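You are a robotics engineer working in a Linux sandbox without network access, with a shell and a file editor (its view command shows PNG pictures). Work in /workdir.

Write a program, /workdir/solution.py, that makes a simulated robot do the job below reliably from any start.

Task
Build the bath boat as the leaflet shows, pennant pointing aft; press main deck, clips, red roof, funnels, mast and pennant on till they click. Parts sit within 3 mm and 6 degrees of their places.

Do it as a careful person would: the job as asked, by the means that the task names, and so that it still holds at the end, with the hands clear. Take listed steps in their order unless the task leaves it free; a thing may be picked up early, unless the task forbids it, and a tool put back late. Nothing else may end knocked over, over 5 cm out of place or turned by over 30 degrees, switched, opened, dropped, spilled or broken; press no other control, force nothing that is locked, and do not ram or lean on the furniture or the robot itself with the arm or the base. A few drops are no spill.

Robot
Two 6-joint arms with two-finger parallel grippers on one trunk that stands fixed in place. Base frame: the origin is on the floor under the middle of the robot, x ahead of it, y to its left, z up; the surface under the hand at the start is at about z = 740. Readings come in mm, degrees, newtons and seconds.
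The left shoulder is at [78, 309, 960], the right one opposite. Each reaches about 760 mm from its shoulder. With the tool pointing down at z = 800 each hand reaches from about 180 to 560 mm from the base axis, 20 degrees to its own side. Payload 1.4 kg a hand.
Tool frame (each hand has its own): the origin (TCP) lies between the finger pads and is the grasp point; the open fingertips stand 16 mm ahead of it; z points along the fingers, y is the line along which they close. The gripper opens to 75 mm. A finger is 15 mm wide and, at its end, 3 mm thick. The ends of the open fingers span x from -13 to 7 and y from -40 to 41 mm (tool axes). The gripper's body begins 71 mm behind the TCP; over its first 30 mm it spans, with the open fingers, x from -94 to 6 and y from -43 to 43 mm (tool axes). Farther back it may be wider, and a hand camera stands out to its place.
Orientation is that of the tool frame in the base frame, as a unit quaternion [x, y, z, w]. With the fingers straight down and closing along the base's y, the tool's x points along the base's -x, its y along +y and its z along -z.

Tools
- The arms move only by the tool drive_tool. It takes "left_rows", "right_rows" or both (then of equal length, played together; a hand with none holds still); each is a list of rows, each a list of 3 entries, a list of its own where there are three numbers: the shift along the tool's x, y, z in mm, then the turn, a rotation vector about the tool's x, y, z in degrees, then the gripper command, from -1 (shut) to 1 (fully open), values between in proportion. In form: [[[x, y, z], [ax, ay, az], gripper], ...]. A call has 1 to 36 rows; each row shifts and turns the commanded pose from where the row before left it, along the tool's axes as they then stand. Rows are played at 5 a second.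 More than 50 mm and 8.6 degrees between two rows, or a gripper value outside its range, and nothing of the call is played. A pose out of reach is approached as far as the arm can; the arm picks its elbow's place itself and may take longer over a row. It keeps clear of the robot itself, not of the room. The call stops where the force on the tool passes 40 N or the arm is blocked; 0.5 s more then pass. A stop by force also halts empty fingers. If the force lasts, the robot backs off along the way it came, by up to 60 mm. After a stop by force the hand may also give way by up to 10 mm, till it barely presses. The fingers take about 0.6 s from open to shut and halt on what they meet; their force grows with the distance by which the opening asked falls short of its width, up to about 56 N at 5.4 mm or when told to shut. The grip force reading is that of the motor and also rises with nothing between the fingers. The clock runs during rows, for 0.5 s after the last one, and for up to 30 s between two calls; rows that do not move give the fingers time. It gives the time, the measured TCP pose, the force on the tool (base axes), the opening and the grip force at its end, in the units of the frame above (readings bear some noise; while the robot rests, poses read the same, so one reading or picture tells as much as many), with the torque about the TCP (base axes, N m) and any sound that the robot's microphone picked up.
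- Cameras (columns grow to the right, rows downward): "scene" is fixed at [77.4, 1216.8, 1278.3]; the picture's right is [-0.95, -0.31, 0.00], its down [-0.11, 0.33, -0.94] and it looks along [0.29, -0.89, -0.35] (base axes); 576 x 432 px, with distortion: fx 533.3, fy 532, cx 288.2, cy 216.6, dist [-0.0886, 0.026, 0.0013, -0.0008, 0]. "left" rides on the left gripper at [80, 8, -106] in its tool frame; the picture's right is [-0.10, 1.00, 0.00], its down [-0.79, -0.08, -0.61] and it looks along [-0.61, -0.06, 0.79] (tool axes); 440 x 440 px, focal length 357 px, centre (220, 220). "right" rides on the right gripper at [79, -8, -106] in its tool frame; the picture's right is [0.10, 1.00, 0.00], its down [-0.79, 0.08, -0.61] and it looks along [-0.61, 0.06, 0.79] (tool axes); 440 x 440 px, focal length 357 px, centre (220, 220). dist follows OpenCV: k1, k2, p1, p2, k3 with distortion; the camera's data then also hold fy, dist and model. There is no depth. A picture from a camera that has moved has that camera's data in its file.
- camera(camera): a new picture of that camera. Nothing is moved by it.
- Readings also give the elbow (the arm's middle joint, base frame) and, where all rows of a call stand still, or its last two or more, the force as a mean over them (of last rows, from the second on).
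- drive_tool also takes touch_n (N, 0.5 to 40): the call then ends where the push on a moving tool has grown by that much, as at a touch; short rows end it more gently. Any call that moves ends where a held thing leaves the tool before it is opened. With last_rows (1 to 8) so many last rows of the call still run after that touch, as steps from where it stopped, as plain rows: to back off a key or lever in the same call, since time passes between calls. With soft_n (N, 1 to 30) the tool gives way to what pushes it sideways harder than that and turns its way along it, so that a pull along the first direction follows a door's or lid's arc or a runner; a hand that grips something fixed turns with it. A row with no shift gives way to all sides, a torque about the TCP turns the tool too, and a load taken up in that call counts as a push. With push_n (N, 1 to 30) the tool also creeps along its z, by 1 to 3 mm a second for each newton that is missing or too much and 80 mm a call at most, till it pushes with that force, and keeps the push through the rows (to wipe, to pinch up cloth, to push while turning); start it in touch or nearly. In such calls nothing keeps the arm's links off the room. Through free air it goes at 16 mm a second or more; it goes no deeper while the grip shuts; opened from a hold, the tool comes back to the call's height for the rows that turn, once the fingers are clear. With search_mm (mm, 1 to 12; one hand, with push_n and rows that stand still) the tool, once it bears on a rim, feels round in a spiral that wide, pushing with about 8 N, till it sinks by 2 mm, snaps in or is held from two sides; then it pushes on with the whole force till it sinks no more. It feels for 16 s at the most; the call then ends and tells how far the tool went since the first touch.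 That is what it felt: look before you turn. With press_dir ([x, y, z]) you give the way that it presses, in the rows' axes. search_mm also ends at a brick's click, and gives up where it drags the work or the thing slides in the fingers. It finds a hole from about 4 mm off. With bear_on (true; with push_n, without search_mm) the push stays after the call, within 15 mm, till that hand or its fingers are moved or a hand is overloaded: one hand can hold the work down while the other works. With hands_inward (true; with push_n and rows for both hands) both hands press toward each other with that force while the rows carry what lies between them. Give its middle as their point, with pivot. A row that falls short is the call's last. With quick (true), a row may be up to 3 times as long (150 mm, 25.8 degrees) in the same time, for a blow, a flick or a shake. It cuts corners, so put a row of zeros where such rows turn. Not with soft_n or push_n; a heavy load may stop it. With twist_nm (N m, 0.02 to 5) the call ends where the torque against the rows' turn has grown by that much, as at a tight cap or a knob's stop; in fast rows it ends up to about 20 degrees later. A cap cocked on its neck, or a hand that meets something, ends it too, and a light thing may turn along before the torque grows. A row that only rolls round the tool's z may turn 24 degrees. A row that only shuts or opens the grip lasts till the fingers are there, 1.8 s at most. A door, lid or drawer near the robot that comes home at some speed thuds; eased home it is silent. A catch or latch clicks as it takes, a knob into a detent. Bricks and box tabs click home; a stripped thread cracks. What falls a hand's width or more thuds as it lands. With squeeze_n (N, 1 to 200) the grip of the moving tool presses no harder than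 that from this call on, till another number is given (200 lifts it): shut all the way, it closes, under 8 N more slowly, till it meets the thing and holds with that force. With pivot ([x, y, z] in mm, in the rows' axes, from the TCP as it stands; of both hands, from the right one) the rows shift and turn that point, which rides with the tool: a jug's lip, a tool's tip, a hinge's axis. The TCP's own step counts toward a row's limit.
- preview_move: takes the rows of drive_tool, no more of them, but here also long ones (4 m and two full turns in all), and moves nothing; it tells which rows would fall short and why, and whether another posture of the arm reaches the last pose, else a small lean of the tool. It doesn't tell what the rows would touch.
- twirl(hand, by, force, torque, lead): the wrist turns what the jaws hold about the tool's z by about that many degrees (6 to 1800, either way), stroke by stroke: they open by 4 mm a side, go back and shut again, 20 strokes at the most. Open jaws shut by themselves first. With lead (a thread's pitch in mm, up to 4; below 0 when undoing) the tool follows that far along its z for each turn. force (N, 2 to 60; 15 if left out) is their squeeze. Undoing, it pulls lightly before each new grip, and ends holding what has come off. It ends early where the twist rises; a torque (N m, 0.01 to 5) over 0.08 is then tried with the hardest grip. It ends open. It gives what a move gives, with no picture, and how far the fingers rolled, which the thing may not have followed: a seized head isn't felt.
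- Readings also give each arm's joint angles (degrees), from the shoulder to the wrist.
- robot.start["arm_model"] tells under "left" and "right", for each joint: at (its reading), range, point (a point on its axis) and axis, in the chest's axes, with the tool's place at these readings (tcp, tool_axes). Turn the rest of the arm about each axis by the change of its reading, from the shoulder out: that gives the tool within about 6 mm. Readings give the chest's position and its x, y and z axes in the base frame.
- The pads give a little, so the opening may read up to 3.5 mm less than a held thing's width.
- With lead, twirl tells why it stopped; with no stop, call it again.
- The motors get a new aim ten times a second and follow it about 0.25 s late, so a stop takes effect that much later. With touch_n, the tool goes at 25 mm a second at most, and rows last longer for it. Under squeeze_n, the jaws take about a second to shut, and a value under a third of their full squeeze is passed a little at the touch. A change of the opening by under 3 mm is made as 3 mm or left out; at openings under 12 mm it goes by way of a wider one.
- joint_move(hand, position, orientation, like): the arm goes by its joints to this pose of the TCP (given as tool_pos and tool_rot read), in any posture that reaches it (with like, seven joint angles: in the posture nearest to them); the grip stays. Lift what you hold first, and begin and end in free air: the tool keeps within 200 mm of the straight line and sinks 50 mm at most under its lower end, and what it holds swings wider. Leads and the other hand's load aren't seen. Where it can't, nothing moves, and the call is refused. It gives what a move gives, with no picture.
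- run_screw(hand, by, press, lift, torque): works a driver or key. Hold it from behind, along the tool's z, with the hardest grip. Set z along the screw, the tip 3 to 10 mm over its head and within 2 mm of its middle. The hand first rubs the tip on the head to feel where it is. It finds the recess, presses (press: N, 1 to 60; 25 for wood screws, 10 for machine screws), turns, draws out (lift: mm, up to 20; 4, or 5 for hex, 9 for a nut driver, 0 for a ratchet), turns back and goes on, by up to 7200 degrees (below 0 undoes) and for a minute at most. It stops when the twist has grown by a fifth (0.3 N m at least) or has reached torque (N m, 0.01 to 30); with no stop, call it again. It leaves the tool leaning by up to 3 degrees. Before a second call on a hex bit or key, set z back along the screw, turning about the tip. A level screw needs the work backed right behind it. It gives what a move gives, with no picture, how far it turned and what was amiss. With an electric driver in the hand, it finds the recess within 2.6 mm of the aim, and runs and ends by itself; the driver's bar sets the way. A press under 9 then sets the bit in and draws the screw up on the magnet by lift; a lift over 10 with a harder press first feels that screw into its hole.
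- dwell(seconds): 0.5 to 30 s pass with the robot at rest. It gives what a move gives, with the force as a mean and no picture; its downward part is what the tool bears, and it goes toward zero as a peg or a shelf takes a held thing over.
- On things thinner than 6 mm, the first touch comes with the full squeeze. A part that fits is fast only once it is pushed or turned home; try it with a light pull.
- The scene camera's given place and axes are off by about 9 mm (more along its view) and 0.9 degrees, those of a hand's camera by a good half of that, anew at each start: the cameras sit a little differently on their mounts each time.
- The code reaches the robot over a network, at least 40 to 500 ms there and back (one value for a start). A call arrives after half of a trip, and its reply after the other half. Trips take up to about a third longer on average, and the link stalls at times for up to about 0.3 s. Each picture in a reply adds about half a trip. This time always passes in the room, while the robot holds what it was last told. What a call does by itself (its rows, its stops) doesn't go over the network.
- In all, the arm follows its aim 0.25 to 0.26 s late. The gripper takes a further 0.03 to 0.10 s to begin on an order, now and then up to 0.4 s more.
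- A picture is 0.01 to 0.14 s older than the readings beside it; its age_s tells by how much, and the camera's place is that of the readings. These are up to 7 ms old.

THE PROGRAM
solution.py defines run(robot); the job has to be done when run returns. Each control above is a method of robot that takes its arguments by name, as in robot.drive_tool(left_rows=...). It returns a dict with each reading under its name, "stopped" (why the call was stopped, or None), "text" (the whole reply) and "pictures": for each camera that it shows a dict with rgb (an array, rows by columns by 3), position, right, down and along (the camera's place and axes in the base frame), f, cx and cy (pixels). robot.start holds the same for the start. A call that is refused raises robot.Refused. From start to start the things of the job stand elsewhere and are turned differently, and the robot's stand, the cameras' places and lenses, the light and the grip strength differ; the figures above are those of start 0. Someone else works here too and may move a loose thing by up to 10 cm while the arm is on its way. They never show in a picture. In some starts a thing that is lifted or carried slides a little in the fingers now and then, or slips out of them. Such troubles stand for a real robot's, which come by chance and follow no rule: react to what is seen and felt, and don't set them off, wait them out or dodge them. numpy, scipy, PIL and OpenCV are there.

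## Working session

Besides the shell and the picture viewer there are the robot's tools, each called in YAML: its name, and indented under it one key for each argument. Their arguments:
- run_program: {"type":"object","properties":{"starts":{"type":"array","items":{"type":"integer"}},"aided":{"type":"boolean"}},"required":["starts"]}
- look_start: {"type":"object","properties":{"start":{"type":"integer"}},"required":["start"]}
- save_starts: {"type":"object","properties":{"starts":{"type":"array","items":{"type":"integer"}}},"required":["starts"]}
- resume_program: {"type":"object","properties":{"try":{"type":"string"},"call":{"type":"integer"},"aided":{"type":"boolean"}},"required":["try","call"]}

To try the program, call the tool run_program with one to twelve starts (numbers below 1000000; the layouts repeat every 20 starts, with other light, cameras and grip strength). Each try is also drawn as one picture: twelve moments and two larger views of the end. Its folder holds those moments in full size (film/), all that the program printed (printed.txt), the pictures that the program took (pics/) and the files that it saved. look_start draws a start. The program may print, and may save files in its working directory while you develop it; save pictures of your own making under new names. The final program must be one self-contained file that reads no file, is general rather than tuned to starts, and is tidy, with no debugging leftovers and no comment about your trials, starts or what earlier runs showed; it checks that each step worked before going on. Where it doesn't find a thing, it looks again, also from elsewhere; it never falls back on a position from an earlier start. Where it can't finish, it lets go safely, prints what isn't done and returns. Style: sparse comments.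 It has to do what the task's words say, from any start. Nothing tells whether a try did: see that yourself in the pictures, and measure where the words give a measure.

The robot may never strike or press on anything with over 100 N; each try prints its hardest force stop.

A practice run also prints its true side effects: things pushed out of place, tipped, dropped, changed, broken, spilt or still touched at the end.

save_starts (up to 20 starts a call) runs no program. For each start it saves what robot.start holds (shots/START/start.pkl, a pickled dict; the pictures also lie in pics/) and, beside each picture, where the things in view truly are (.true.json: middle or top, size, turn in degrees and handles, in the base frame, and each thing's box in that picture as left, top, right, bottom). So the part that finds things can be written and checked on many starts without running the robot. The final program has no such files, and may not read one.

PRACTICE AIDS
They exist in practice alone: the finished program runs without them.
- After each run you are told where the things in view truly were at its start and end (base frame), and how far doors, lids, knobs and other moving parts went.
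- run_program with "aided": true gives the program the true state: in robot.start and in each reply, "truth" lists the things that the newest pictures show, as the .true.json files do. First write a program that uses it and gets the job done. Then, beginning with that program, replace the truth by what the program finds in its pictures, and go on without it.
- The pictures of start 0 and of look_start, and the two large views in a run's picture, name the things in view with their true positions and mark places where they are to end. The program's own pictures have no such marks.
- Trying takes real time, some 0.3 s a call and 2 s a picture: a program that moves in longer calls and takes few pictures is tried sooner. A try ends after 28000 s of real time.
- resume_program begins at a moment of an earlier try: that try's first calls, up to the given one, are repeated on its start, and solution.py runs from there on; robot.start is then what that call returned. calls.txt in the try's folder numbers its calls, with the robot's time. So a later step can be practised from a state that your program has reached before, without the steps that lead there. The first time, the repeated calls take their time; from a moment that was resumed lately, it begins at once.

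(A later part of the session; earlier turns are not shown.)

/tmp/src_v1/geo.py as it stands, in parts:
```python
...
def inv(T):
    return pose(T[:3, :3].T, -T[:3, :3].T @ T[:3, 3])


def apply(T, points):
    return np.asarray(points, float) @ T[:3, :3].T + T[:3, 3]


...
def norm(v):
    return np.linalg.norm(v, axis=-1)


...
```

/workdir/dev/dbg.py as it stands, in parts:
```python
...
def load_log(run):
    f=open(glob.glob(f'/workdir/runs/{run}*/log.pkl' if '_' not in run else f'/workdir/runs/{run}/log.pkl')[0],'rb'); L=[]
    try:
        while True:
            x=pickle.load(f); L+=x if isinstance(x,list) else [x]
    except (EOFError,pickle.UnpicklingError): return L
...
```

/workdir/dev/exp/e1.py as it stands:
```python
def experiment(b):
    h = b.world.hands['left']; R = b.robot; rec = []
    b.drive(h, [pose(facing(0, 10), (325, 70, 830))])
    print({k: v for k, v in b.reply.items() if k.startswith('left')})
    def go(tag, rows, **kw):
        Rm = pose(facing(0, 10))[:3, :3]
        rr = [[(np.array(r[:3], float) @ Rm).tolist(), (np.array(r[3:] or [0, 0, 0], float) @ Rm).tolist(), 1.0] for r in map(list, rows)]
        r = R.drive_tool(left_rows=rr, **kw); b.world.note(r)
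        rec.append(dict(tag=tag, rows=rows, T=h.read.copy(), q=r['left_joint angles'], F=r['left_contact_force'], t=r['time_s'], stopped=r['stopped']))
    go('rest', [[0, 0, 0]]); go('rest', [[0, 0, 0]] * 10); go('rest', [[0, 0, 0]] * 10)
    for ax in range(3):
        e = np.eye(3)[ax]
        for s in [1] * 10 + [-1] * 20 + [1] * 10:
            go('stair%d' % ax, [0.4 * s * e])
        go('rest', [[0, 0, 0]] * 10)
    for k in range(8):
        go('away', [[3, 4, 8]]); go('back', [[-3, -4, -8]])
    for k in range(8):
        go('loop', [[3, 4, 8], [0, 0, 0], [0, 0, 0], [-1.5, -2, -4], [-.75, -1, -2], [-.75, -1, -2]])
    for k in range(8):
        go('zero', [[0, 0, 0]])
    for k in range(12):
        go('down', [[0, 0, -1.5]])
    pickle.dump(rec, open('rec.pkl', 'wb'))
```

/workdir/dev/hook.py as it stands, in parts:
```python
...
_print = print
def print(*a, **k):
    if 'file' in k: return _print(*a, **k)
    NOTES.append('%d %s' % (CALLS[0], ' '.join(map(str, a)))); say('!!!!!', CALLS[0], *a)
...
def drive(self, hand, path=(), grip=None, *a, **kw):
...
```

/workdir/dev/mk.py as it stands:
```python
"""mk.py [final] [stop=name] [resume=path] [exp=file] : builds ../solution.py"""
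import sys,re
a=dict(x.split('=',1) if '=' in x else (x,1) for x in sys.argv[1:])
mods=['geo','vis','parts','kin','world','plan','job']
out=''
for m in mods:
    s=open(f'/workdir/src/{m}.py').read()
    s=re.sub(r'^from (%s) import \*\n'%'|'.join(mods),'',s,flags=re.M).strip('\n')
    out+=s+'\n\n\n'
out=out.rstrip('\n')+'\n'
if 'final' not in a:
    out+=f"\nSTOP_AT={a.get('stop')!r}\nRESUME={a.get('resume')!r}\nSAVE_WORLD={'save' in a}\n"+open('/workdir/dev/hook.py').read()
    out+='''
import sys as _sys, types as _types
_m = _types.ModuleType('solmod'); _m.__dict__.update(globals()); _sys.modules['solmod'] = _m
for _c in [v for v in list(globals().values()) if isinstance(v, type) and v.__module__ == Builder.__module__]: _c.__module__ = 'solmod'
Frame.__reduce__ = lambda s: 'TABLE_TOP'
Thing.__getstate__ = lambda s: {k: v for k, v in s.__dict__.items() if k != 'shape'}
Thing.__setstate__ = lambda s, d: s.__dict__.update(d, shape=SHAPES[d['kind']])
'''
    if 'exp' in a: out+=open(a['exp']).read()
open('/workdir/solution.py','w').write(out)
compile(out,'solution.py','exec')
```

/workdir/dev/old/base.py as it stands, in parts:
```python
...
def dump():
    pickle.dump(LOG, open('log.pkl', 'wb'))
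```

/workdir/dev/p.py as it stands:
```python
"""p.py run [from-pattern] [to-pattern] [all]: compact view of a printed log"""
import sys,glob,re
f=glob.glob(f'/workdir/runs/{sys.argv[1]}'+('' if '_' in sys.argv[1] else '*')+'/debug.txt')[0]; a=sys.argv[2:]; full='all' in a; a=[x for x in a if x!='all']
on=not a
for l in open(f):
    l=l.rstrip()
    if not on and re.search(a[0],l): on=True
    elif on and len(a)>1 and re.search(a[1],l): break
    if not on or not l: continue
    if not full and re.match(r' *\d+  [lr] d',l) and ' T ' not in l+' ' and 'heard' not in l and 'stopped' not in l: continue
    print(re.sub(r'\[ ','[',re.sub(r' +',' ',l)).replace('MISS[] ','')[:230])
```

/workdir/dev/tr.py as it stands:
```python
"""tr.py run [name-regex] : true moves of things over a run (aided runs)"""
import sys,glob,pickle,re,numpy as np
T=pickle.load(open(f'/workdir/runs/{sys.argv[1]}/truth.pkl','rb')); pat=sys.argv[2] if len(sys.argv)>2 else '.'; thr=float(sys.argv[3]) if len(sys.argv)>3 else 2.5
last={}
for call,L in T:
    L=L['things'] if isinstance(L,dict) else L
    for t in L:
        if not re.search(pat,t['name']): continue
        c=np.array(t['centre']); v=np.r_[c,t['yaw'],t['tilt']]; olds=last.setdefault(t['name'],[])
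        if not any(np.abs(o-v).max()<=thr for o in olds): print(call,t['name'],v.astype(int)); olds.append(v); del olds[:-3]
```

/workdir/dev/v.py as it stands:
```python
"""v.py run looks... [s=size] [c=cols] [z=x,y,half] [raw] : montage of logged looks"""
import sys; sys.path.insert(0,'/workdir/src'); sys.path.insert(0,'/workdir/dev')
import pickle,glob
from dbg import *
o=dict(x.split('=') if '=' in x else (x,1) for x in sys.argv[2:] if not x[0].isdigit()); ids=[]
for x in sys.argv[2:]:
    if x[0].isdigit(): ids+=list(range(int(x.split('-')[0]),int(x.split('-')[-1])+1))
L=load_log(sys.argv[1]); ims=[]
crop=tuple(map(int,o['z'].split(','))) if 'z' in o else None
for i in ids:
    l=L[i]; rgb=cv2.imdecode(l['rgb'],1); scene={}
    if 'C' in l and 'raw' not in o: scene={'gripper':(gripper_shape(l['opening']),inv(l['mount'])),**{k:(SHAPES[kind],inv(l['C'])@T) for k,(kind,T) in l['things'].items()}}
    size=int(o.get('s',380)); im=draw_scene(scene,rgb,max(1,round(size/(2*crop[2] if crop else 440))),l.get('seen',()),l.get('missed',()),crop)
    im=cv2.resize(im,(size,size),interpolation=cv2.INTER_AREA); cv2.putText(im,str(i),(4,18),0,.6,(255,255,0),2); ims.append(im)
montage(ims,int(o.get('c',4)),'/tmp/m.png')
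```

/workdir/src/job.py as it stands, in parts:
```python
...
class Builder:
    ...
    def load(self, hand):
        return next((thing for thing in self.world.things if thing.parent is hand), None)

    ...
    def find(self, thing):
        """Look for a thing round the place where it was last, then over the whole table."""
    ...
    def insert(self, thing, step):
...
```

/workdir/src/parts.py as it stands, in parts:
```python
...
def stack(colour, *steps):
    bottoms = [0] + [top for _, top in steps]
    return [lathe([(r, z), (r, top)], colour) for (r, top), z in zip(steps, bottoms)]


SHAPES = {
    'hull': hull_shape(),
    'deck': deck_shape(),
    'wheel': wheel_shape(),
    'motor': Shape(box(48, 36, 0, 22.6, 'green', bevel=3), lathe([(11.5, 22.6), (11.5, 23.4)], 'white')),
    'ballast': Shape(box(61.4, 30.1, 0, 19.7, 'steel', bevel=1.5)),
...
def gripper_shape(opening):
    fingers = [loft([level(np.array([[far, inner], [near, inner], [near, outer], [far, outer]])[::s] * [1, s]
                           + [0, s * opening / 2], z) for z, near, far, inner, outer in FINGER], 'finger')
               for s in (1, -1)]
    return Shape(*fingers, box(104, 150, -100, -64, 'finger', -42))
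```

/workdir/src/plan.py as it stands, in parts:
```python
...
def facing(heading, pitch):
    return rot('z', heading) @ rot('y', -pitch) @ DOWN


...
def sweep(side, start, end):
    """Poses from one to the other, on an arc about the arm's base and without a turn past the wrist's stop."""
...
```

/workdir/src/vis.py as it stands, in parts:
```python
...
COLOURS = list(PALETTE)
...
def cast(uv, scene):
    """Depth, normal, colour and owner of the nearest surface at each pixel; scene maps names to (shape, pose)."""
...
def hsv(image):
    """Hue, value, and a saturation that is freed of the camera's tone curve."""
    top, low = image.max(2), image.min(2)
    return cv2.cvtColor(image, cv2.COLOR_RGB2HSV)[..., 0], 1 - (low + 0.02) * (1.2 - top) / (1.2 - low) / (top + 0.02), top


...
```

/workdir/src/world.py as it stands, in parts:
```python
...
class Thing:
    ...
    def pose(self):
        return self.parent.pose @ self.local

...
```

```bash
cd /workdir; cat > solution.py <<'E'
def run(robot):
    print(robot.start['text'][:900])
    r = robot.preview_move(left_rows=[[[0,0,0],[0,0,0],-1],[[-5,0,8.6],[0,0,0],-1]])
    print(r['text'][:900])
    r = robot.drive_tool(left_rows=[[[-1.5,0,2.6],[0,0,0],-1]]*3)
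    print(r['text'][:1200])
    print([k for k in r])
E
```

```text
(no output)
```

resume_program:
  try: "016_start0"
  call: 118

```text
start 0: the program ran to its end; ended at 152 s after 2 calls; force stops 0; side effects: bb deck is still touched; picture: runs/017_start0/film.png
truly, at the start (base frame, mm): boat hull middle [522.0, 53.0, 762.0], turned -91.0 degrees; ballast weight middle [423.0, 450.0, 755.0], turned -90.0 degrees; clockwork motor middle [423.0, 365.0, 757.0], turned -90.0 degrees; paddle wheel middle [450.0, 272.0, 775.0], turned -90.0 degrees; saloon cabin middle [500.0, 450.0, 760.0], turned -90.0 degrees; sun deck middle [645.0, -170.0, 757.0], turned -90.0 degrees; wheelhouse middle [645.0, -265.0, 758.0], turned -90.0 degrees; life ring middle [570.0, -340.0, 749.0], turned -90.0 degrees; funnel crown middle [495.0, -150.0, 752.0], turned -90.0 degrees; funnel crown middle [495.0, -210.0, 752.0], turned -90.0 degrees; blue sailor middle [423.0, -330.0, 767.0], turned -90.0 degrees; green sailor middle [423.0, -160.0, 767.0], turned -90.0 degrees; orange sailor middle [423.0, -245.0, 767.0], turned -90.0 degrees; boat deck middle [627.0, 363.0, 755.0], turned -90.0 degrees; axle clip middle [530.0, 385.0, 756.0], turned -90.0 degrees; axle clip middle [530.0, 325.0, 756.0], turned -90.0 degrees
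truly, at the end (base frame, mm): boat hull middle [319.0, 17.0, 762.0], turned -90.0 degrees; ballast weight middle [320.0, -17.0, 755.0], turned -90.0 degrees; clockwork motor middle [319.0, 70.0, 757.0], turned -90.0 degrees; paddle wheel middle [450.0, 272.0, 775.0], turned -90.0 degrees; saloon cabin middle [500.0, 450.0, 760.0], turned -90.0 degrees; sun deck middle [645.0, -170.0, 757.0], turned -90.0 degrees; wheelhouse middle [645.0, -265.0, 758.0], turned -90.0 degrees; life ring middle [570.0, -340.0, 749.0], turned -90.0 degrees; funnel crown middle [495.0, -150.0, 752.0], turned -90.0 degrees; funnel crown middle [495.0, -210.0, 752.0], turned -90.0 degrees; blue sailor middle [423.0, -330.0, 767.0], turned -90.0 degrees; green sailor middle [423.0, -160.0, 767.0], turned -90.0 degrees; orange sailor middle [423.0, -245.0, 767.0], turned -90.0 degrees; boat deck middle [319.0, -4.0, 793.0], turned -90.0 degrees; axle clip middle [530.0, 385.0, 756.0], turned -90.0 degrees; axle clip middle [530.0, 325.0, 756.0], turned -90.0 degrees
time_s: 151.4
left_tool_pos: [310.5, 23.0, 807.3]
left_tool_rot: [-0.023, 0.964, -0.01, 0.265]
left_contact_force: [-1.1, 1.9, -0.3]
left_wrist_torque: [0.01, 0.04, -0.09]
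left_opening: 67.3
left_gripper_force: 56.0
left_joint angles: [53.4, 22.6, 0.0, 121.0, 16.5, 114.0, 51.9]
left_elbow: [132.0, 202.1, 1204.2]
left hand out of reach, approached as far as the arm can: row 3 (row 3: the arm would meet the robot's body; short by 3.0 mm and 0.0 degrees)
right_tool_pos: [288.9, -373.8, 924.1]
right_tool_rot: [-0.011, 1.0, -0.016, 0.019]
right_contact_force: [1.0, 0.8, -0.7]
right_wrist_torque: [-0.04, -0.01, -0.01]
right_opening: 75.1
right_gripper_force: 0.2
right_joint angles: [-14.3, 1.3, 0.0, 115.8, 60.3, 91.2, -15.5]
right_elbow: [85.2, -306.1, 1224.1]
left joints allow a turn about the tool's z of: [180.0, -60.0]
chest position: [-0.1, -0.3, 960.1]
chest axes: [[1.0, 0.0, 0.0], [0.0, 
every row is in reach
time_s: 152.4
left_tool_pos: [310.5, 23.0, 807.3]
left_tool_rot: [-0.023, 0.964, -0.01, 0.265]
left_contact_force: [-0.5, 1.8, 0.7]
left_wrist_torque: [0.0, 0.09, -0.04]
left_opening: 67.3
left_gripper_force: 56.3
left_joint angles: [53.4, 22.6, 0.0, 120.9, 16.5, 114.0, 51.9]
left_elbow: [132.0, 202.1, 1204.2]
left hand out of reach, approached as far as the arm can: row 2 (row 2: the arm would meet the robot's body; short by 3.0 mm and 0.0 degrees)
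right_tool_pos: [288.8, -373.8, 924.1]
right_tool_rot: [-0.011, 1.0, -0.016, 0.019]
right_contact_force: [-0.5, -0.3, 0.1]
right_wrist_torque: [0.02, 0.0, -0.05]
right_opening: 75.1
right_gripper_force: 0.1
right_joint angles: [-14.3, 1.3, 0.0, 115.8, 60.3, 91.2, -15.5]
right_elbow: [85.2, -306.1, 1224.1]
left joints allow a turn about the tool's z of: [180.0, -60.0]
chest position: [-0.1, -0.3, 960.1]
chest axes: [[1.0, 0.0, 0.0], [0.0, 1.0, 0.0], [0.0, 0.0, 1.0]]
['stopped', 'text', 'time_s', 'left_tool_pos', 'left_tool_rot', 'left_contact_force', 'left_wrist_torque', 'left_opening', 'left_gripper_force', 'left_joint angles', 'left_elbow', 'left hand out of reach, approached as far as the arm can', 'right_tool_pos', 'right_tool_rot', 'right_contact_force', 'right_wrist_torque', 'right_opening', 'right_gripper_force', 'right_joint angles', 'right_elbow', "left joints allow a turn about the tool's z of", 'chest position', 'chest axes', 'pictures']
```

```bash
cd /workdir; cat > /tmp/exp.py <<'E'
def experiment(b): pass
def run(robot):
    b = Builder(robot)
    for side, sg in (('left', 1), ('right', -1)):
        hand = b.world.hands[side]
        for y, z, h, p in [(20,800,0,30),(20,800,0,15),(20,800,0,0),(20,800,0,45),(20,850,0,30),(80,800,0,30),(-40,800,0,30),(20,800,-40,30),(20,800,40,30),(20,800,-90,20),(140,800,0,30),(20,770,0,30),(20,800,-40,0),(20,900,0,30),(20,800,-70,40)][:15 if sg>0 else 3]:
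            T = pose(facing(sg*h, p), (370, sg*y, z))
            b.drive(hand, sweep(side, hand.pose, T))
            d = (hand.read[:3,:3].T @ [-5,0,0]).tolist()
            rows = [[d,[0,0,0],1]]*36
            pv = robot.preview_move(**{side+'_rows': rows})['text']
            b.drive(hand, [pose(p=(-180,0,0)) @ hand.read], step=5)
            why = [l for l in b.reply['text'].split('\n') if 'out of reach' in l]
            _print(side[0], y, z, h, p, '->', hand.read[:3,3].round(), 'cam', apply(hand.read,(80,8*sg,-106)).round(), 'wr', apply(hand.read,(-44,0,-166)).round(), why[0].split('(')[1][:45] if why else '', '| pv', pv[pv.find('(row'):][:45])
            b.drive(hand, [pose(p=(370-hand.read[0,3],0,0)) @ hand.read])
        b.drive(hand, sweep(side, hand.pose, pose(facing(0,5),(300,375*sg,930))))
E
python3 dev/mk.py exp=/tmp/exp.py; python3 - <<'E'
s=open('/workdir/solution.py').read()
i=s.index('\nSTOP_AT='); j=s.index('def experiment')
open('/workdir/solution.py','w').write(s[:i]+'\n_print=print\n'+s[j:])
E
```

```text
(no output)
```

run_program:
  starts: [0]
  aided: true

```text
start 0: the program ran to its end; ended at 177 s after 82 calls; force stops 0; side effects: none; picture: runs/018_start0/film.png
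truly, at the start (base frame, mm): boat hull middle [522.0, 53.0, 762.0], turned -91.0 degrees; ballast weight middle [423.0, 450.0, 755.0], turned -90.0 degrees; clockwork motor middle [423.0, 365.0, 757.0], turned -90.0 degrees; paddle wheel middle [450.0, 272.0, 775.0], turned -90.0 degrees; saloon cabin middle [500.0, 450.0, 760.0], turned -90.0 degrees; sun deck middle [645.0, -170.0, 757.0], turned -90.0 degrees; wheelhouse middle [645.0, -265.0, 758.0], turned -90.0 degrees; life ring middle [570.0, -340.0, 749.0], turned -90.0 degrees; funnel crown middle [495.0, -150.0, 752.0], turned -90.0 degrees; funnel crown middle [495.0, -210.0, 752.0], turned -90.0 degrees; blue sailor middle [423.0, -330.0, 767.0], turned -90.0 degrees; green sailor middle [423.0, -160.0, 767.0], turned -90.0 degrees; orange sailor middle [423.0, -245.0, 767.0], turned -90.0 degrees; boat deck middle [627.0, 363.0, 755.0], turned -90.0 degrees; axle clip middle [530.0, 385.0, 756.0], turned -90.0 degrees; axle clip middle [530.0, 325.0, 756.0], turned -90.0 degrees
truly, at the end (base frame, mm): boat hull middle [522.0, 53.0, 762.0], turned -91.0 degrees; ballast weight middle [423.0, 450.0, 755.0], turned -90.0 degrees; clockwork motor middle [423.0, 365.0, 757.0], turned -90.0 degrees; paddle wheel middle [450.0, 272.0, 775.0], turned -90.0 degrees; saloon cabin middle [500.0, 450.0, 760.0], turned -90.0 degrees; sun deck middle [645.0, -170.0, 757.0], turned -90.0 degrees; wheelhouse middle [645.0, -265.0, 758.0], turned -90.0 degrees; life ring middle [570.0, -340.0, 749.0], turned -90.0 degrees; funnel crown middle [495.0, -150.0, 752.0], turned -90.0 degrees; funnel crown middle [495.0, -210.0, 752.0], turned -90.0 degrees; blue sailor middle [423.0, -330.0, 767.0], turned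 -90.0 degrees; green sailor middle [423.0, -160.0, 767.0], turned -90.0 degrees; orange sailor middle [423.0, -245.0, 767.0], turned -90.0 degrees; boat deck middle [627.0, 363.0, 755.0], turned -90.0 degrees; axle clip middle [530.0, 385.0, 756.0], turned -90.0 degrees; axle clip middle [530.0, 325.0, 756.0], turned -90.0 degrees
ow 12: the arm would meet the robot's body;  | pv (row 12: the arm would meet the robot's body;
l 20 800 0 15 -> [188.  23. 800.] cam [ 84.  31. 883.] wr [189.  23. 972.]  | pv h
l 20 800 0 0 -> [187.  20. 798.] cam [108.  28. 905.] wr [232.  19. 964.]  | pv h
l 20 800 0 45 -> [323.  18. 799.] cam [191.  27. 818.] wr [237.  19. 948.] row 1: the arm would meet the robot's body; s | pv (row 10: the arm would meet the robot's body;
l 20 850 0 30 -> [191.  20. 851.] cam [ 69.  29. 904.] wr [ 147.   20. 1017.]  | pv h
l 80 800 0 30 -> [313.  82. 798.] cam [191.  90. 850.] wr [269.  81. 964.] row 13: the arm would meet the robot's body;  | pv (row 13: the arm would meet the robot's body;
l -40 800 0 30 -> [313. -41. 798.] cam [191. -33. 851.] wr [269. -41. 964.] row 12: the arm would meet the robot's body;  | pv (row 12: the arm would meet the robot's body;
l 20 800 -40 30 -> [278.  20. 796.] cam [190. 105. 850.] wr [245.  48. 963.] row 1: the arm would meet the robot's body; s | pv (row 19: the arm would meet the robot's body;
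l 20 800 40 30 -> [291.  18. 799.] cam [191. -54. 851.] wr [257. -11. 965.] row 1: the arm would meet the robot's body; s | pv (row 17: the arm would meet the robot's body;
l 20 800 -90 20 -> [228.  20. 800.] cam [237. 131. 873.] wr [229.  35. 971.] row 29: the arm would meet the robot's body;  | pv (row 29: the arm would meet the robot's body;
l 140 800 0 30 -> [314. 141. 800.] cam [192. 149. 852.] wr [269. 141. 966.] row 1: the arm would meet the robot's body; s | pv (row 12: the arm would meet the robot's body;
l 20 770 0 30 -> [313.  19. 768.] cam [192.  28. 822.] wr [270.  19. 935.] row 1: the arm would meet the robot's body; s | pv (row 12: the arm would meet the robot's body;
l 20 800 -40 0 -> [209.  19. 800.] cam [153.  77. 906.] wr [243. -10. 966.] row 33: the arm would meet the robot's body;  | pv (row 33: the arm would meet the robot's body;
l 20 900 0 30 -> [188.  21. 901.] cam [ 66.  29. 954.] wr [ 144.   20. 1067.]  | pv h
l 20 800 -70 40 -> [238.  20. 800.] cam [201. 145. 830.] wr [214.  89. 956.] row 28: the arm would meet the robot's body;  | pv (row 28: the arm would meet the robot's body;
r 20 800 0 30 -> [314. -20. 799.] cam [192. -28. 851.] wr [270. -20. 965.] row 12: the arm would meet the robot's body;  | pv (row 12: the arm would meet the robot's body;
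r 20 800 0 15 -> [192. -21. 800.] cam [ 88. -30. 882.] wr [193. -21. 971.]  | pv h
r 20 800 0 0 -> [190. -22. 800.] cam [111. -30. 907.] wr [235. -22. 966.]  | pv h
```

```bash
cd /workdir; cat > dev/tm.py <<'E'
"""tm.py runs : things that truly moved while lying on the table (aided runs)"""
import sys,glob,pickle,numpy as np,os
for d in sorted(x for a in sys.argv[1:] for x in glob.glob(f'/workdir/runs/{a}*')):
    T=pickle.load(open(d+'/truth.pkl','rb')); seen={}; out=[]
    for call,L in T:
        for t in (L['things'] if isinstance(L,dict) else L):
            v=np.r_[t['centre'],t['yaw'],t['tilt']]; olds=seen.setdefault(t['name'],[])
            if not olds: olds.append(v); continue
            twins=t['name'] in('axle clip','funnel','funnel crown')
            if abs(v[2]-olds[0][2])<(3 if t['name']!='boat hull' else 9) or v[2]<olds[0][2]:
                near=min(np.linalg.norm(v[:2]-o[:2]) for o in olds)
                if near>6 or (v[4]>20 and not any(o[4]>20 for o in olds)):
                    olds.append(v)
                    if not (twins and call<36) and not(t['name']=='ballast weight' and v[0]<360) and not (t['name']=='clockwork motor' and v[0]<360): out.append('%d %s %s'%(call,t['name'].split()[-1],v.astype(int).tolist()))
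    print(os.path.basename(d),'; '.join(out[:9]))
E
python3 dev/tm.py 016 014; python3 dev/p.py 016_start2 'grasp hull' '== ballast' all | cut -c1-200 | head -50
```

```text
014_start0 63 hull [523, 59, 762, -91, 0]; 89 motor [524, 116, 757, -91, 1]; 113 weight [523, 28, 756, -90, 3]; 146 weight [528, 24, 755, -90, 0]; 146 motor [529, 112, 757, -90, 0]; 163 wheel [529, 186, 770, -90, 90]; 298 hull [534, 63, 762, -90, 0]; 298 weight [535, 29, 755, -89, 0]; 298 motor [534, 117, 757, -90, 0]
014_start1 65 hull [532, 66, 762, -88, 0]; 88 motor [531, 121, 758, -88, 1]; 112 weight [533, 34, 755, -88, 1]; 170 wheel [535, 195, 770, -89, 90]; 263 hull [538, 68, 762, -89, 0]; 293 weight [541, 31, 755, -88, 0]; 315 motor [537, 119, 757, -87, 0]; 354 weight [542, 38, 755, -84, 0]; 354 wheel [525, 199, 770, -84, 90]
014_start2 74 hull [568, 65, 762, -96, 0]; 91 motor [574, 117, 759, -96, 1]; 146 wheel [584, 196, 770, -96, 90]; 255 hull [564, 74, 762, -90, 0]; 255 motor [565, 127, 757, -89, 0]; 255 wheel [563, 201, 770, -90, 90]; 324 hull [572, 75, 762, -90, 0]; 324 motor [572, 128, 757, -90, 0]; 324 wheel [571, 202, 770, -90, 90]
014_start3 89 motor [536, 115, 759, -90, 1]; 124 hull [540, 60, 762, -90, 0]; 142 wheel [539, 188, 770, -90, 90]; 384 hull [546, 62, 762, -88, 0]; 384 motor [544, 116, 757, -88, 0]
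016_start0 48 hull [319, 16, 762, -90, 0]; 209 wheel [320, 146, 768, -90, 90]; 530 hull [326, 29, 762, -91, 0]; 530 wheel [327, 155, 770, -91, 90]; 543 hull [337, 42, 762, -92, 0]; 543 wheel [341, 168, 770, -92, 90]
016_start1 44 hull [323, 18, 762, -90, 0]; 141 wheel [328, 144, 770, -90, 89]; 267 hull [330, 17, 762, -90, 0]; 353 hull [336, 20, 762, -90, 0]; 353 wheel [337, 147, 770, -90, 90]; 497 hull [339, 27, 762, -89, 0]; 497 wheel [336, 154, 770, -89, 90]
016_start2 50 hull [334, 20, 762, -90, 0]; 52 hull [379, 56, 762, -89, 0]; 63 hull [360, 56, 764, -87, 2]; 80 hull [351, 54, 762, -86, 0]; 88 hull [367, 59, 762, -86, 0]; 96 hull [358, 70, 762, -88, 0]; 116 hull [347, 75, 762, -89, 0]; 162 hull [344, 85, 762, -89, 0]; 181 wheel [329, 216, 777, -67, 54]
016_start3 48 hull [330, 12, 762, -90, 0]; 117 wheel [333, 137, 770, -90, 89]
016_start4 36 hull [466, 69, 762, -92, 0]; 38 hull [437, 78, 762, -92, 0]; 58 hull [323, 20, 762, -91, 0]; 151 wheel [329, 147, 770, -91, 89]; 177 cabin [426, 494, 760, -105, 0]; 177 clip [512, 412, 756, -97, 3]; 177 clip [504, 352, 756, -98, 0]; 180 wheel [654, 471, 777, -160, 98]; 180 cabin [414, 492, 760, -120, 0]
016_start5 45 hull [329, 20, 762, -90, 0]; 140 wheel [331, 144, 770, -90, 89]
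016_start6 44 hull [330, 16, 762, -90, 0]; 114 wheel [332, 144, 770, -91, 89]
016_start7 45 hull [329, 16, 762, -89, 0]; 108 wheel [327, 145, 768, -89, 90]
 grasp hull 0 left yaw -6 pitch 25 spin 0 at [-98.6 0. 33. ] gap 26.5 thing [566.8 54. 740.5] -95.6 tilt 0 0.0s
 41 l d[103.2 55.9 -40.5] e[1.6 -1.3 6.9] F[-5 2 0] o75.1
 42 LOOK#17 l hull:76 0.4s
 43 l d[-1.9 -0.2 -23.8] e[0.6 0.5 -0.4] F[2 0 0] o22.3
 44 l d[-0.4 -0.2 -23.9] e[0.2 0.3 0.6] F[1 0 1] o22.3
 45 LOOK#18 l hull:74 deck:52 0.3s
 46 l d[-0.1 -1.3 0.1] e F[-1 1 1] o7.5
 47 l d[-245.2 -41.8 1.1] e[3.6 -3.4 0.9] F[1 4 6] o7.5
 48 l d[-2.7 1.1 -1.6] e F[-1 2 1] o22.3 T
 49 l d[-3.7 2. 41.6] e[-3.7 2. -3.4] F[-1 3 -1] o22.3
 50 LOOK#19 l hull:64 deck:64 wheel:67 sun:40 0.5s
===== motor call 50 t 81.2
 grasp motor 1 left yaw 0 pitch 5 spin 0 at [0. 0. 10.] gap 2.3 thing [425.1 366.9 744.8] -89.8 tilt 0 0.1s
 51 l d[112.4 253.1 -7.8] e[2.2 0.5 5.1] F[-2 -1 2] o74.5
 52 LOOK#20 l deck:47 wheel:61 cabin:55 motor:88 balla:44 clip:65 clip:70 0.9s
 53 l d[-10. -2.3 -28.7] e[-2. -1.3 -3. ] F[4 1 0] o61.5
 54 l d[2.5 1.7 -20.8] e[0.4 0.4 1.2] F[-3 -1 2] o61.5
 55 LOOK#21 l deck:95 cabin:54 motor:72 clip:62 clip:74 0.3s
 56 l d[-3.3 -0.4 -3.7] e[0.2 -0.3 -1.1] F[4 1 -1] o61.5
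 57 l d[0.9 -0.2 0.1] e F[-2 0 0] o47.0
 58 l d[-0.4 -0.1 28.7] e[-0.4 -0.1 -1.3] F[1 0 -2] o47.0
 59 LOOK#22 l motor:65 deck:67 wheel:54 cabin:61 balla:46 clip:70 clip:65 slip[-0.7 -0. -0.3 -0. 1.4 0.1] 0.3s
 60 l d[-96.9 -295.9 -3.1] e[-6.2 1. 1.5] F[-1 0 6] o47.0 rel [-1.4 -6.4 26.5 -1.5 -0.2 -0.5]
 61 LOOK#23 l motor:64 MISS['hull 0'] slip[-0. -0. -0.1 0. -0.3 0.1] rel [-1.3 -6.4 26.7 -1.2 -0.2 -0.5] 1.6s
!!!!! 61 the boat is not where it was
===== motor call 61 t 96.8
 62 l d[10.1 -0. -2.5] e[3.8 1. -0.9] F[-3 2 0] o47.0 rel [-1.4 4.6 24. 0.9 0.5 0. ]
 63 LOOK#24 l motor:74 MISS['hull 0'] slip[-0.9 -0. 0.6 0. 3.1 -0.1] rel [-1.4 5.1 23.6 -2.2 0.4 0.2] 1.8s
!!!!! 63 the boat is not where it was
===== motor call 63 t 99.7
 64 l d[-3.7 -1.3 -0. ] e[2. -0.3 -1.3] F[4 -2 0] o47.0 rel [0. 2.7 23.7 0.6 -0. 0.7]
 65 LOOK#25 l motor:70 MISS['hull 0'] slip[-0.1 -0. 0.1 0.1 0. 0.1] rel [0.1 2.8 23.6 0.6 -0.1 0.6] 1.7s
!!!!! 65 the boat is not where it was
===== motor call 65 t 102.8
 66 l d[-0.9 -1. 1.3] e[1.3 -1.3 -0.1] F[2 -2 -1] o47.0 rel [1. 1.9 24.9 0.6 -0.1 -0. ]
 67 LOOK#26 l motor:72 MISS['hull 0'] slip[-0. -0. 0.1 0.1 -0. 0.1] rel [1.1 2. 24.9 0.6 -0.2 -0.1] 1.6s
!!!!! 67 the boat is not where it was
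```

```bash
cd /workdir; for s in 0 1 2 3 4 5 6 7; do echo "-- $s"; grep -h -E 'NONE' runs/016_start$s/debug.txt | uniq | head -4;  grep -h -E 'LOOK#([3-9]|1[0-4]) ' runs/016_start$s/debug.txt | grep -o -E "LOOK#[0-9]+|(balla|cabin|clip|crown|deck|penna):[0-9]+" | tr '\n' ' ' | sed 's/LOOK//g'; echo; done; python3 dev/tr.py 016_start0 motor 0.5
```

```text
-- 0
   grasp NONE pennant 18 [ 505.7 -319.5  744.5]
#6 penna:62 crown:92 #7 #8 #9 penna:58 crown:89 crown:94 #10 cabin:94 deck:80 clip:83 balla:70 clip:78 #11 deck:79 cabin:98 clip:96 clip:70 #12 deck:79 clip:97 #13 deck:83 cabin:77 balla:78 clip:65 clip:78 #14 
-- 1
#6 crown:88 penna:91 #7 #8 #9 penna:89 crown:92 crown:93 #10 cabin:93 balla:76 clip:76 clip:73 #11 cabin:98 deck:79 #12 deck:80 clip:94 #13 deck:80 cabin:87 balla:64 clip:66 clip:84 #14 
-- 2
   grasp NONE clip 6 [ 330.2  183.2  747. ]
   grasp NONE cabin 7 [ 518.2  437.   744.9]
#6 penna:83 #7 #8 #9 penna:88 crown:93 crown:79 #10 clip:76 clip:76 balla:68 deck:50 #11 deck:51 clip:39 clip:80 #12 deck:44 clip:79 #13 deck:51 clip:77 cabin:48 clip:57 #14 
-- 3
   grasp NONE ballast 2 [ 639.1 -263.7  744.8]
   grasp NONE clip 6 [ 634.6 -361.5  747. ]
   grasp NONE wheelhouse 10 [ 641.5 -260.6  744.3]
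#6 crown:91 penna:74 crown:70 balla:62 clip:51 #7 balla:50 clip:46 #8 balla:48 #9 penna:90 crown:89 clip:40 crown:96 #10 cabin:91 deck:84 #11 deck:80 cabin:98 #12 deck:84 #13 deck:84 cabin:85 #14 
-- 4
   grasp NONE clip 5 [ 478.5 -139.   746.9]
   grasp NONE clip 6 [ 490.6 -215.7  747. ]
   grasp NONE cabin 7 [ 425.6  495.5  744.6]
   grasp NONE funnel 16 [ 572.5 -150.   744.7]
#6 penna:90 crown:92 clip:62 clip:55 #7 #8 #9 penna:91 crown:89 clip:43 clip:55 #10 cabin:94 balla:90 deck:87 #11 deck:87 cabin:97 #12 deck:90 #13 deck:88 cabin:93 balla:74 #14 
-- 5
#6 crown:94 penna:80 #7 #8 #9 penna:86 crown:86 crown:94 #10 clip:82 clip:85 balla:78 cabin:93 #11 deck:86 #12 deck:86 #13 clip:65 #14 
-- 6
   grasp NONE ballast 2 [708.7 -94.1 744.4]
   grasp NONE clip 6 [ 499.  -212.9  747. ]
#6 penna:89 crown:88 clip:66 balla:61 clip:56 #7 #8 balla:39 #9 balla:38 penna:91 crown:92 clip:41 crown:92 #10 cabin:96 clip:89 deck:83 #11 deck:83 cabin:88 clip:92 #12 deck:85 clip:81 #13 deck:90 cabin:88 clip:68 #14 balla:49 crown:93 
-- 7
   grasp NONE ballast 2 [ 645.7 -276.1  744.4]
   grasp NONE wheelhouse 10 [ 637.9 -275.4  744.5]
#6 penna:84 crown:70 crown:66 balla:49 #7 balla:41 #8 #9 penna:90 crown:81 crown:87 #10 cabin:91 clip:85 clip:85 #11 cabin:98 clip:90 clip:90 deck:85 #12 deck:82 clip:86 clip:69 #13 deck:88 cabin:91 clip:65 clip:83 #14 balla:73 
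3 clockwork motor [423 365 757 -90   0]
57 clockwork motor [423 365 784 -90   0]
59 clockwork motor [319  68 784 -90   1]
61 clockwork motor [319  72 768 -90   2]
66 clockwork motor [319  72 767 -90   1]
70 clockwork motor [318  70 758 -90   2]
75 clockwork motor [318  70 757 -90   0]
100 clockwork motor [319  70 757 -90   0]
209 clockwork motor [319  71 759 -90   4]
224 clockwork motor [319  71 757 -90   0]
407 clockwork motor [322  73 757 -90   0]
454 clockwork motor [322  73 757 -91   0]
530 clockwork motor [326  82 757 -90   0]
543 clockwork motor [338  95 757 -92   0]
```

```bash
cd /workdir; export OMP_NUM_THREADS=1 OPENBLAS_NUM_THREADS=1; python3 dev/v.py 016_start2 10 11 13 20 s=440 c=4 raw; cp /tmp/m.png /tmp/m1.png; python3 dev/v.py 016_start3 6 7 9 10 s=440 c=4; python3 -c "
import cv2,numpy as np
cv2.imwrite('/tmp/m.png',np.vstack([cv2.imread('/tmp/m1.png'),cv2.imread('/tmp/m.png')]))"
```

```text
(no output)
```

View /tmp/m.png

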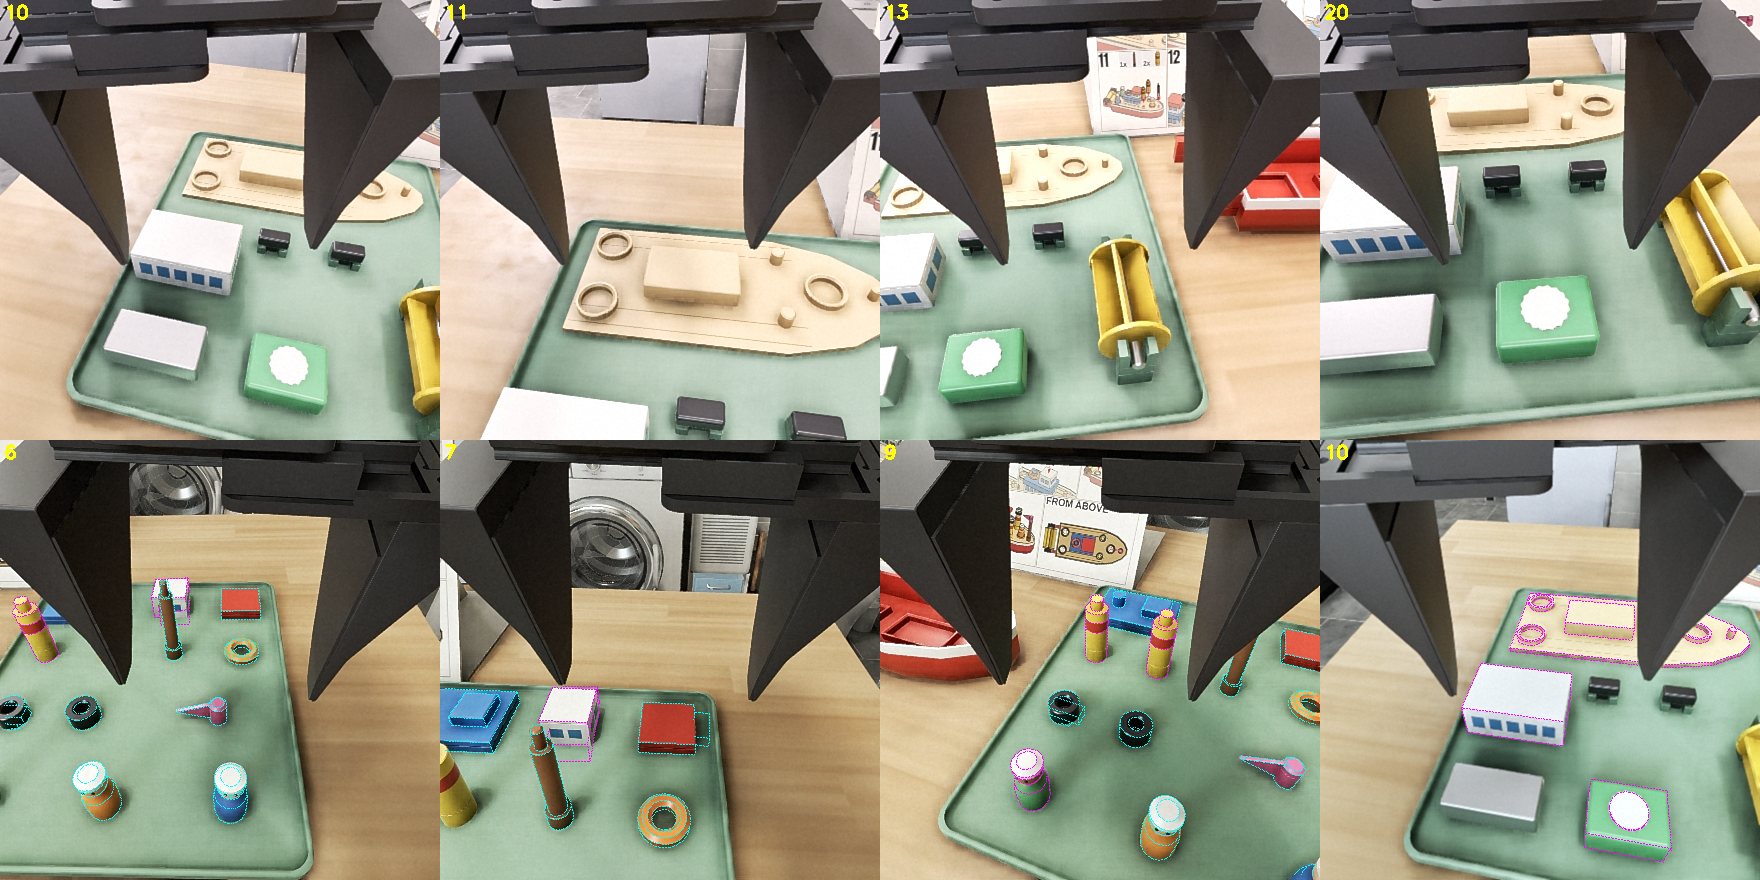

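```bash
cd /workdir; cat > dev/t9.py <<'E'
"""colour statistics per camera from the survey looks"""
import sys; sys.path.insert(0,'/workdir/src'); sys.path.insert(0,'/workdir/dev')
from dbg import *
import os,collections
runs=sorted(os.path.basename(d) for a in sys.argv[1:] for d in glob.glob(f'/workdir/runs/{a}*'))
g=np.stack(np.meshgrid(np.arange(2,438,3.),np.arange(2,438,3.)),-1); uv=g.reshape(-1,2)
D={}
for run in runs:
    for l in load_log(run)[:30]:
        if 'C' not in l: continue
        scene={'gripper':(gripper_shape(l['opening']),inv(l['mount'])),**{k:(SHAPES[kind],inv(l['C'])@T) for k,(kind,T) in l['things'].items()}}
        d,n,c,o=cast(uv,scene); ok=np.array([l['seen'].get(x,0)>(0.45 if 'deck' in x else 0.7) or x=='gripper' for x in o])
        c=c.reshape(g.shape[:2]).astype(np.int16); k=np.ones((3,3),np.uint8); ok&=((cv2.erode(c,k)==c)&(cv2.dilate(c,k)==c)).ravel(); c=c.ravel()
        rgb=cv2.imdecode(l['rgb'],1); im=cv2.GaussianBlur(rgb.astype(np.float32)/255,(0,0),0.7)
        px=im[uv[:,1].astype(int),uv[:,0].astype(int)]; up=n@inv(l['C'])[:3,2]
        h,s,v=(x.ravel() for x in hsv(px[None])); tray=(abs(h-125)<45)&(abs(s-.32)<.13)&(abs(v-.6)<.28)&(c<0)
        e=D.setdefault((run,l['side']),collections.defaultdict(list)); e['tray'].append(np.c_[px,up][tray]); e['warmth']=l['warmth']; e['trayv'].append(np.median(v[tray]) if tray.sum()>800 else np.nan)
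        for i in np.unique(c[ok]): e[COLOURS[i]].append(np.c_[px,up][ok&(c==i)])
pickle.dump(D,open('/tmp/colours.pkl','wb'))
E
export OMP_NUM_THREADS=1 OPENBLAS_NUM_THREADS=1; time python3 dev/t9.py 014 015 016; cat > /tmp/a.py <<'E'
import sys; sys.path.insert(0,'/workdir/src')
from vis import *
import pickle
D=pickle.load(open('/tmp/colours.pkl','rb')); rows=[]
for (run,side),e in D.items():
    if side!='left': continue
    out=''
    for c in ('tray','tan','white','steel','black','finger'):
        if not e[c]: out+=' | %-14s'%'-'; continue
        P=np.vstack(e[c]); P=P[(P[:,3]>0.9)|(c in('tray','finger'))]
        if not len(P): out+=' | %-14s'%'-'; continue
        im=P[None,:,:3].astype(np.float32); im=np.minimum(im*np.exp(np.float32([-.5,0,.5])*np.float32(e['warmth'])*(1-im.min(2,keepdims=True)**10)),1)
        h,s,v=hsv(im); out+=' | %s %3d %.2f %.2f'%(c[:2],np.median(h),np.median(s),np.median(v))
        if c=='tray': tv=np.median(v)
    rows.append((tv,run[-9:],'w%+.2f'%e['warmth'],out,'sd %.3f'%np.nanstd(e['trayv'])))
for r in sorted(rows): print(*r[1:])
E
python3 /tmp/a.py
```

```text
16_start0 w+0.24  | tr 128 0.32 0.51 | ta  53 0.50 0.89 | wh 198 0.09 0.91 | st 202 0.11 0.75 | bl  27 0.08 0.30 | fi  31 0.15 0.19 sd 0.052
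14_start0 w+0.24  | tr 128 0.32 0.52 | ta  55 0.50 0.89 | wh 181 0.16 0.96 | st 212 0.13 0.83 | bl  27 0.08 0.30 | fi  31 0.21 0.19 sd 0.055
16_start7 w+0.04  | tr 130 0.29 0.54 | ta  39 0.53 0.72 | wh  60 0.07 0.85 | st  43 0.12 0.53 | bl 315 0.05 0.17 | fi  29 0.27 0.13 sd 0.075
5_start28 w+0.02  | tr 129 0.33 0.57 | ta  45 0.55 0.86 | wh 177 0.08 0.89 | st 102 0.04 0.70 | bl  32 0.04 0.22 | fi  40 0.10 0.19 sd 0.053
16_start1 w-0.05  | tr 130 0.34 0.57 | ta  46 0.50 0.82 | wh 116 0.09 0.86 | st  98 0.08 0.53 | bl  96 0.05 0.25 | fi  64 0.12 0.17 sd 0.074
5_start32 w-0.00  | tr 131 0.30 0.58 | ta  38 0.54 0.81 | wh  25 0.11 0.91 | st 264 0.03 0.80 | bl 249 0.03 0.21 | fi  33 0.17 0.15 sd 0.040
5_start34 w+0.10  | tr 130 0.31 0.58 | ta  45 0.51 0.83 | wh 199 0.09 0.87 | st 201 0.08 0.69 | bl  28 0.05 0.24 | fi  31 0.16 0.18 sd 0.045
16_start6 w-0.04  | tr 131 0.30 0.58 | ta  39 0.54 0.80 | wh  69 0.07 0.90 | st  75 0.26 0.50 | bl 265 0.03 0.26 | fi  32 0.17 0.15 sd 0.080
14_start1 w-0.04  | tr 131 0.34 0.58 | ta  46 0.49 0.82 | wh 109 0.09 0.86 | st 140 0.08 0.77 | bl 107 0.04 0.24 | fi  46 0.15 0.16 sd 0.095
5_start35 w-0.07  | tr 128 0.38 0.58 | ta  49 0.61 0.91 | wh  83 0.02 1.00 | st  60 0.20 0.55 | bl 115 0.05 0.28 | fi  55 0.14 0.23 sd 0.026
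5_start27 w-0.07  | tr 131 0.30 0.60 | ta  40 0.55 0.84 | wh  52 0.09 0.88 | st  40 0.36 0.59 | bl 269 0.02 0.25 | fi  30 0.17 0.18 sd 0.023
5_start29 w-0.05  | tr 131 0.31 0.61 | ta  37 0.60 0.90 | wh  30 0.13 0.93 | st 279 0.03 0.76 | bl 266 0.05 0.24 | fi  28 0.16 0.21 sd 0.047
5_start30 w-0.14  | tr 133 0.28 0.62 | ta  34 0.49 0.85 | wh 215 0.03 0.97 | st  40 0.26 0.61 | bl 274 0.05 0.33 | fi 230 0.10 0.23 sd 0.051
16_start4 w+0.02  | tr 131 0.31 0.63 | ta  38 0.53 0.89 | wh  22 0.07 0.93 | st 257 0.07 0.92 | -              | fi  21 0.15 0.24 sd 0.078
16_start3 w-0.03  | tr 130 0.34 0.63 | ta  43 0.57 0.85 | wh 176 0.09 0.97 | st  80 0.29 0.68 | bl  36 0.09 0.30 | fi  46 0.08 0.27 sd 0.068
14_start3 w-0.03  | tr 132 0.34 0.67 | ta  45 0.52 0.95 | wh 171 0.06 0.96 | st 188 0.06 0.79 | bl 152 0.03 0.28 | fi  39 0.12 0.24 sd 0.056
5_start26 w-0.01  | tr 132 0.32 0.67 | ta  40 0.57 0.91 | wh 176 0.01 1.00 | st  42 0.18 0.56 | bl 322 0.03 0.30 | fi  26 0.14 0.21 sd 0.027
5_start33 w+0.06  | tr 130 0.34 0.68 | ta  50 0.48 0.88 | wh 173 0.12 0.96 | st 189 0.15 0.88 | bl  55 0.04 0.26 | fi  38 0.18 0.18 sd 0.046
5_start25 w-0.09  | tr 131 0.34 0.68 | ta  37 0.66 0.97 | wh  38 0.10 0.98 | st  23 0.08 0.83 | bl 263 0.04 0.30 | fi  29 0.14 0.20 sd 0.033
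16_start5 w+0.08  | tr 131 0.33 0.69 | ta  47 0.48 0.89 | wh 162 0.06 0.91 | st 187 0.09 0.73 | bl  42 0.06 0.30 | fi  36 0.15 0.24 sd 0.066
5_start24 w+0.02  | tr 130 0.37 0.69 | ta  44 0.61 0.96 | wh  71 0.11 1.00 | -              | bl  75 0.02 0.28 | fi  40 0.21 0.21 sd 0.035
5_start31 w-0.05  | tr 133 0.32 0.70 | ta  41 0.55 0.94 | wh  75 0.04 0.94 | st  57 0.04 0.84 | bl 202 0.03 0.29 | fi  73 0.09 0.23 sd 0.057
14_start2 w+0.02  | tr 136 0.28 0.71 | ta  39 0.51 0.99 | wh  68 0.08 0.96 | -              | bl 300 0.07 0.36 | fi  21 0.16 0.23 sd 0.059
16_start2 w+0.02  | tr 135 0.28 0.72 | ta  37 0.52 0.98 | wh 276 0.06 0.95 | st 304 0.07 0.88 | bl 294 0.07 0.36 | fi  62 0.12 0.24 sd 0.065
real	0m17.181s
user	0m16.095s
sys	0m0.982s
```

```bash
cd /workdir; cat dev/t7.py; cat dev/t6.py
```

```text
"""t7.py run... : scores at right, wrong and absent poses, and recovery from offsets, per kind"""
import sys; sys.path.insert(0,'/workdir/src'); sys.path.insert(0,'/workdir/dev')
import pickle,glob,collections
from dbg import *
np.set_printoptions(precision=2,suppress=True,linewidth=200)
opt=dict(a.split('=') for a in sys.argv[1:] if '=' in a); runs=[a for a in sys.argv[1:] if '=' not in a]
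rng=np.random.default_rng(1); R=collections.defaultdict(list); rows=[]; ims=[]
def cov(T,C,s):
    B=adjoint(inv(T)@C@pose(p=(inv(C)@T)[:3,3])); return B*np.square(s)@B.T
for r in runs:
    for i,l in enumerate(load_log(r)):
        if 'C' not in l or i%int(opt.get('every',2)): continue
        if r=='013' and i in (19,): continue
        W=World(); h=W.hands[l['side']]; h.read=h.pose=l['C']@inv(l['mount']); h.mount=l['mount']; h.opening=l['opening']; h.warmth=np.full(30000,l['warmth'])
        for t in W.things:
            if t.key in l['things']: t.parent,t.local=TABLE_TOP,l['things'][t.key][1]
        v=View(W,h,cv2.imdecode(l['rgb'],1)); scene=v.scene(); C=v.from_base()
        for t in W.known():
            T=scene[t.key][1]; X=apply(T,t.shape.centre)
            if X[2]<20 or X[2]>260+t.shape.radius or (r=='013' and t.kind=='mast'): continue
            if v.share(t,T)<(0.1 if t.shape.radius>100 else 0.45): continue
            f=v.fit([t],T,cov(T,C,[.7]*3+[.5]*3),scene)
            if f.points<20: continue
            a=rng.uniform(0,6.3); d=np.array([np.cos(a),np.sin(a),0]); out=[f.score,getattr(f,'cover',0)]
            for dist in (5,45):
                T2=C@pose(p=d*dist)@inv(C)@f.T; g=v.fit([t],T2,cov(T2,C,[.7]*3+[.5]*3),scene); out+=[g.score,getattr(g,'cover',0)] if g.points>=20 else [np.nan]*2
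            T2=C@pose(p=d*4)@inv(C)@f.T@at(yaw=rng.uniform(-4,4)*min(1,40/t.shape.radius)); g=v.fit([t],T2,cov(T2,C,[4,4,.7,.5,.5,4]),scene)
            out.append(norm(apply(g.T,t.shape.centre)-apply(f.T,t.shape.centre)))
            if out[-1]>1.2 and 'show' in opt and opt['show'] in t.kind+'all':
                uv=439-np.clip(project(apply(T,t.shape.V)),0,439); c=((uv.min(0)+uv.max(0))/2).astype(int); half=int(np.clip(np.ptp(uv,axis=0).max()/2+15,40,220))
                for q in (f,g):
                    im=cv2.resize(draw_scene({**scene,t.key:(t.shape,q.T)},cv2.imdecode(l['rgb'],1),max(1,round(200/half)),[t.key],crop=(c[0],c[1],half)),(400,400),interpolation=cv2.INTER_AREA); cv2.putText(im,f'{r} {i} {t.kind} {q.score:.2f} {out[-1]:.1f}',(4,18),0,.6,(255,255,0),2); ims.append(im)
            key=t.kind.split()[-1] if 'sailor' in t.kind else t.kind
            key+='*' if t.key in l['held'] else ''
            R[key].append(out); rows.append((r,i,t.key,*out))
for k in sorted(R):
    A=np.array(R[k]); p=lambda c,q:np.nanpercentile(A[:,c],q)
    print('%-12s n%3d right %s cov %s | wrong %s | absent %s cov %s | recov<1.2 %.2f'%(k,len(A),p(0,[5,25,50]),p(1,[5,25]),p(2,[50,95]),p(4,[50,95]),p(5,[50,95]),(A[:,6]<1.2).mean()))
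A=np.vstack(list(R.values())); print('ALL right',np.nanpercentile(A[:,0],[5,25,50]),'wrong',np.nanpercentile(A[:,2],[50,95]),'absent',np.nanpercentile(A[:,4],[50,95,99]),'recov',(A[:,6]<1.2).mean(), 'AUC',np.nanmean(A[:,0]>A[:,2]+0.1))
pickle.dump(rows,open('/tmp/t7.pkl','wb'))

if ims: k=int(opt.get('from',0)); montage(ims[k*2:k*2+16],4,'/tmp/m.png')
import sys; sys.path.insert(0,'/workdir/src'); sys.path.insert(0,'/workdir/dev')
import pickle,glob
from dbg import *
np.set_printoptions(precision=2,suppress=True,linewidth=200)
L=load_log(sys.argv[1]); ims=[]
for spec in sys.argv[2:]:
    i,kind=spec.split(':'); l=L[int(i)]; rgb=cv2.imdecode(l['rgb'],1)
    W=World(); h=W.hands[l['side']]; h.read=h.pose=l['C']@inv(l['mount']); h.mount=l['mount']; h.opening=l['opening']; h.warmth=np.full(30000,l['warmth'])
    v=View(W,h,rgb); t=next(t for t in W.things if t.kind==kind); scene=v.scene()
    free = 1 - np.max([silhouette(*item, shrink=2) for item in scene.values()], 0); C=v.from_base()
    print(spec,'warmth',l['warmth']); best=None
    for g in v.guesses(t,upright(kind),free):
        B = adjoint(inv(g) @ pose(p=g[:3, 3])); f=v.fit([t], C @ g, B * np.square([4, 4, 3, 1.5, 1.5, 7]) @ B.T, scene)
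        T=inv(C)@f.T; print('  guess',g[:3,3],yaw_of(g),'->',T[:3,3],round(yaw_of(T)),'score %.2f'%f.score,f.points,'share %.2f'%v.share(t,f.T))
        if best is None or f.score>best.score: best=f
    if best: scene[t.key]=(t.shape,best.T)
    ims+= [draw_scene(scene,rgb,1,[t.key]), np.repeat((v.picture.like[t.shape.colours[0]][::-1,::-1,None]*255).astype(np.uint8),3,2)]
montage(ims,4,'/tmp/m.png',380)
```

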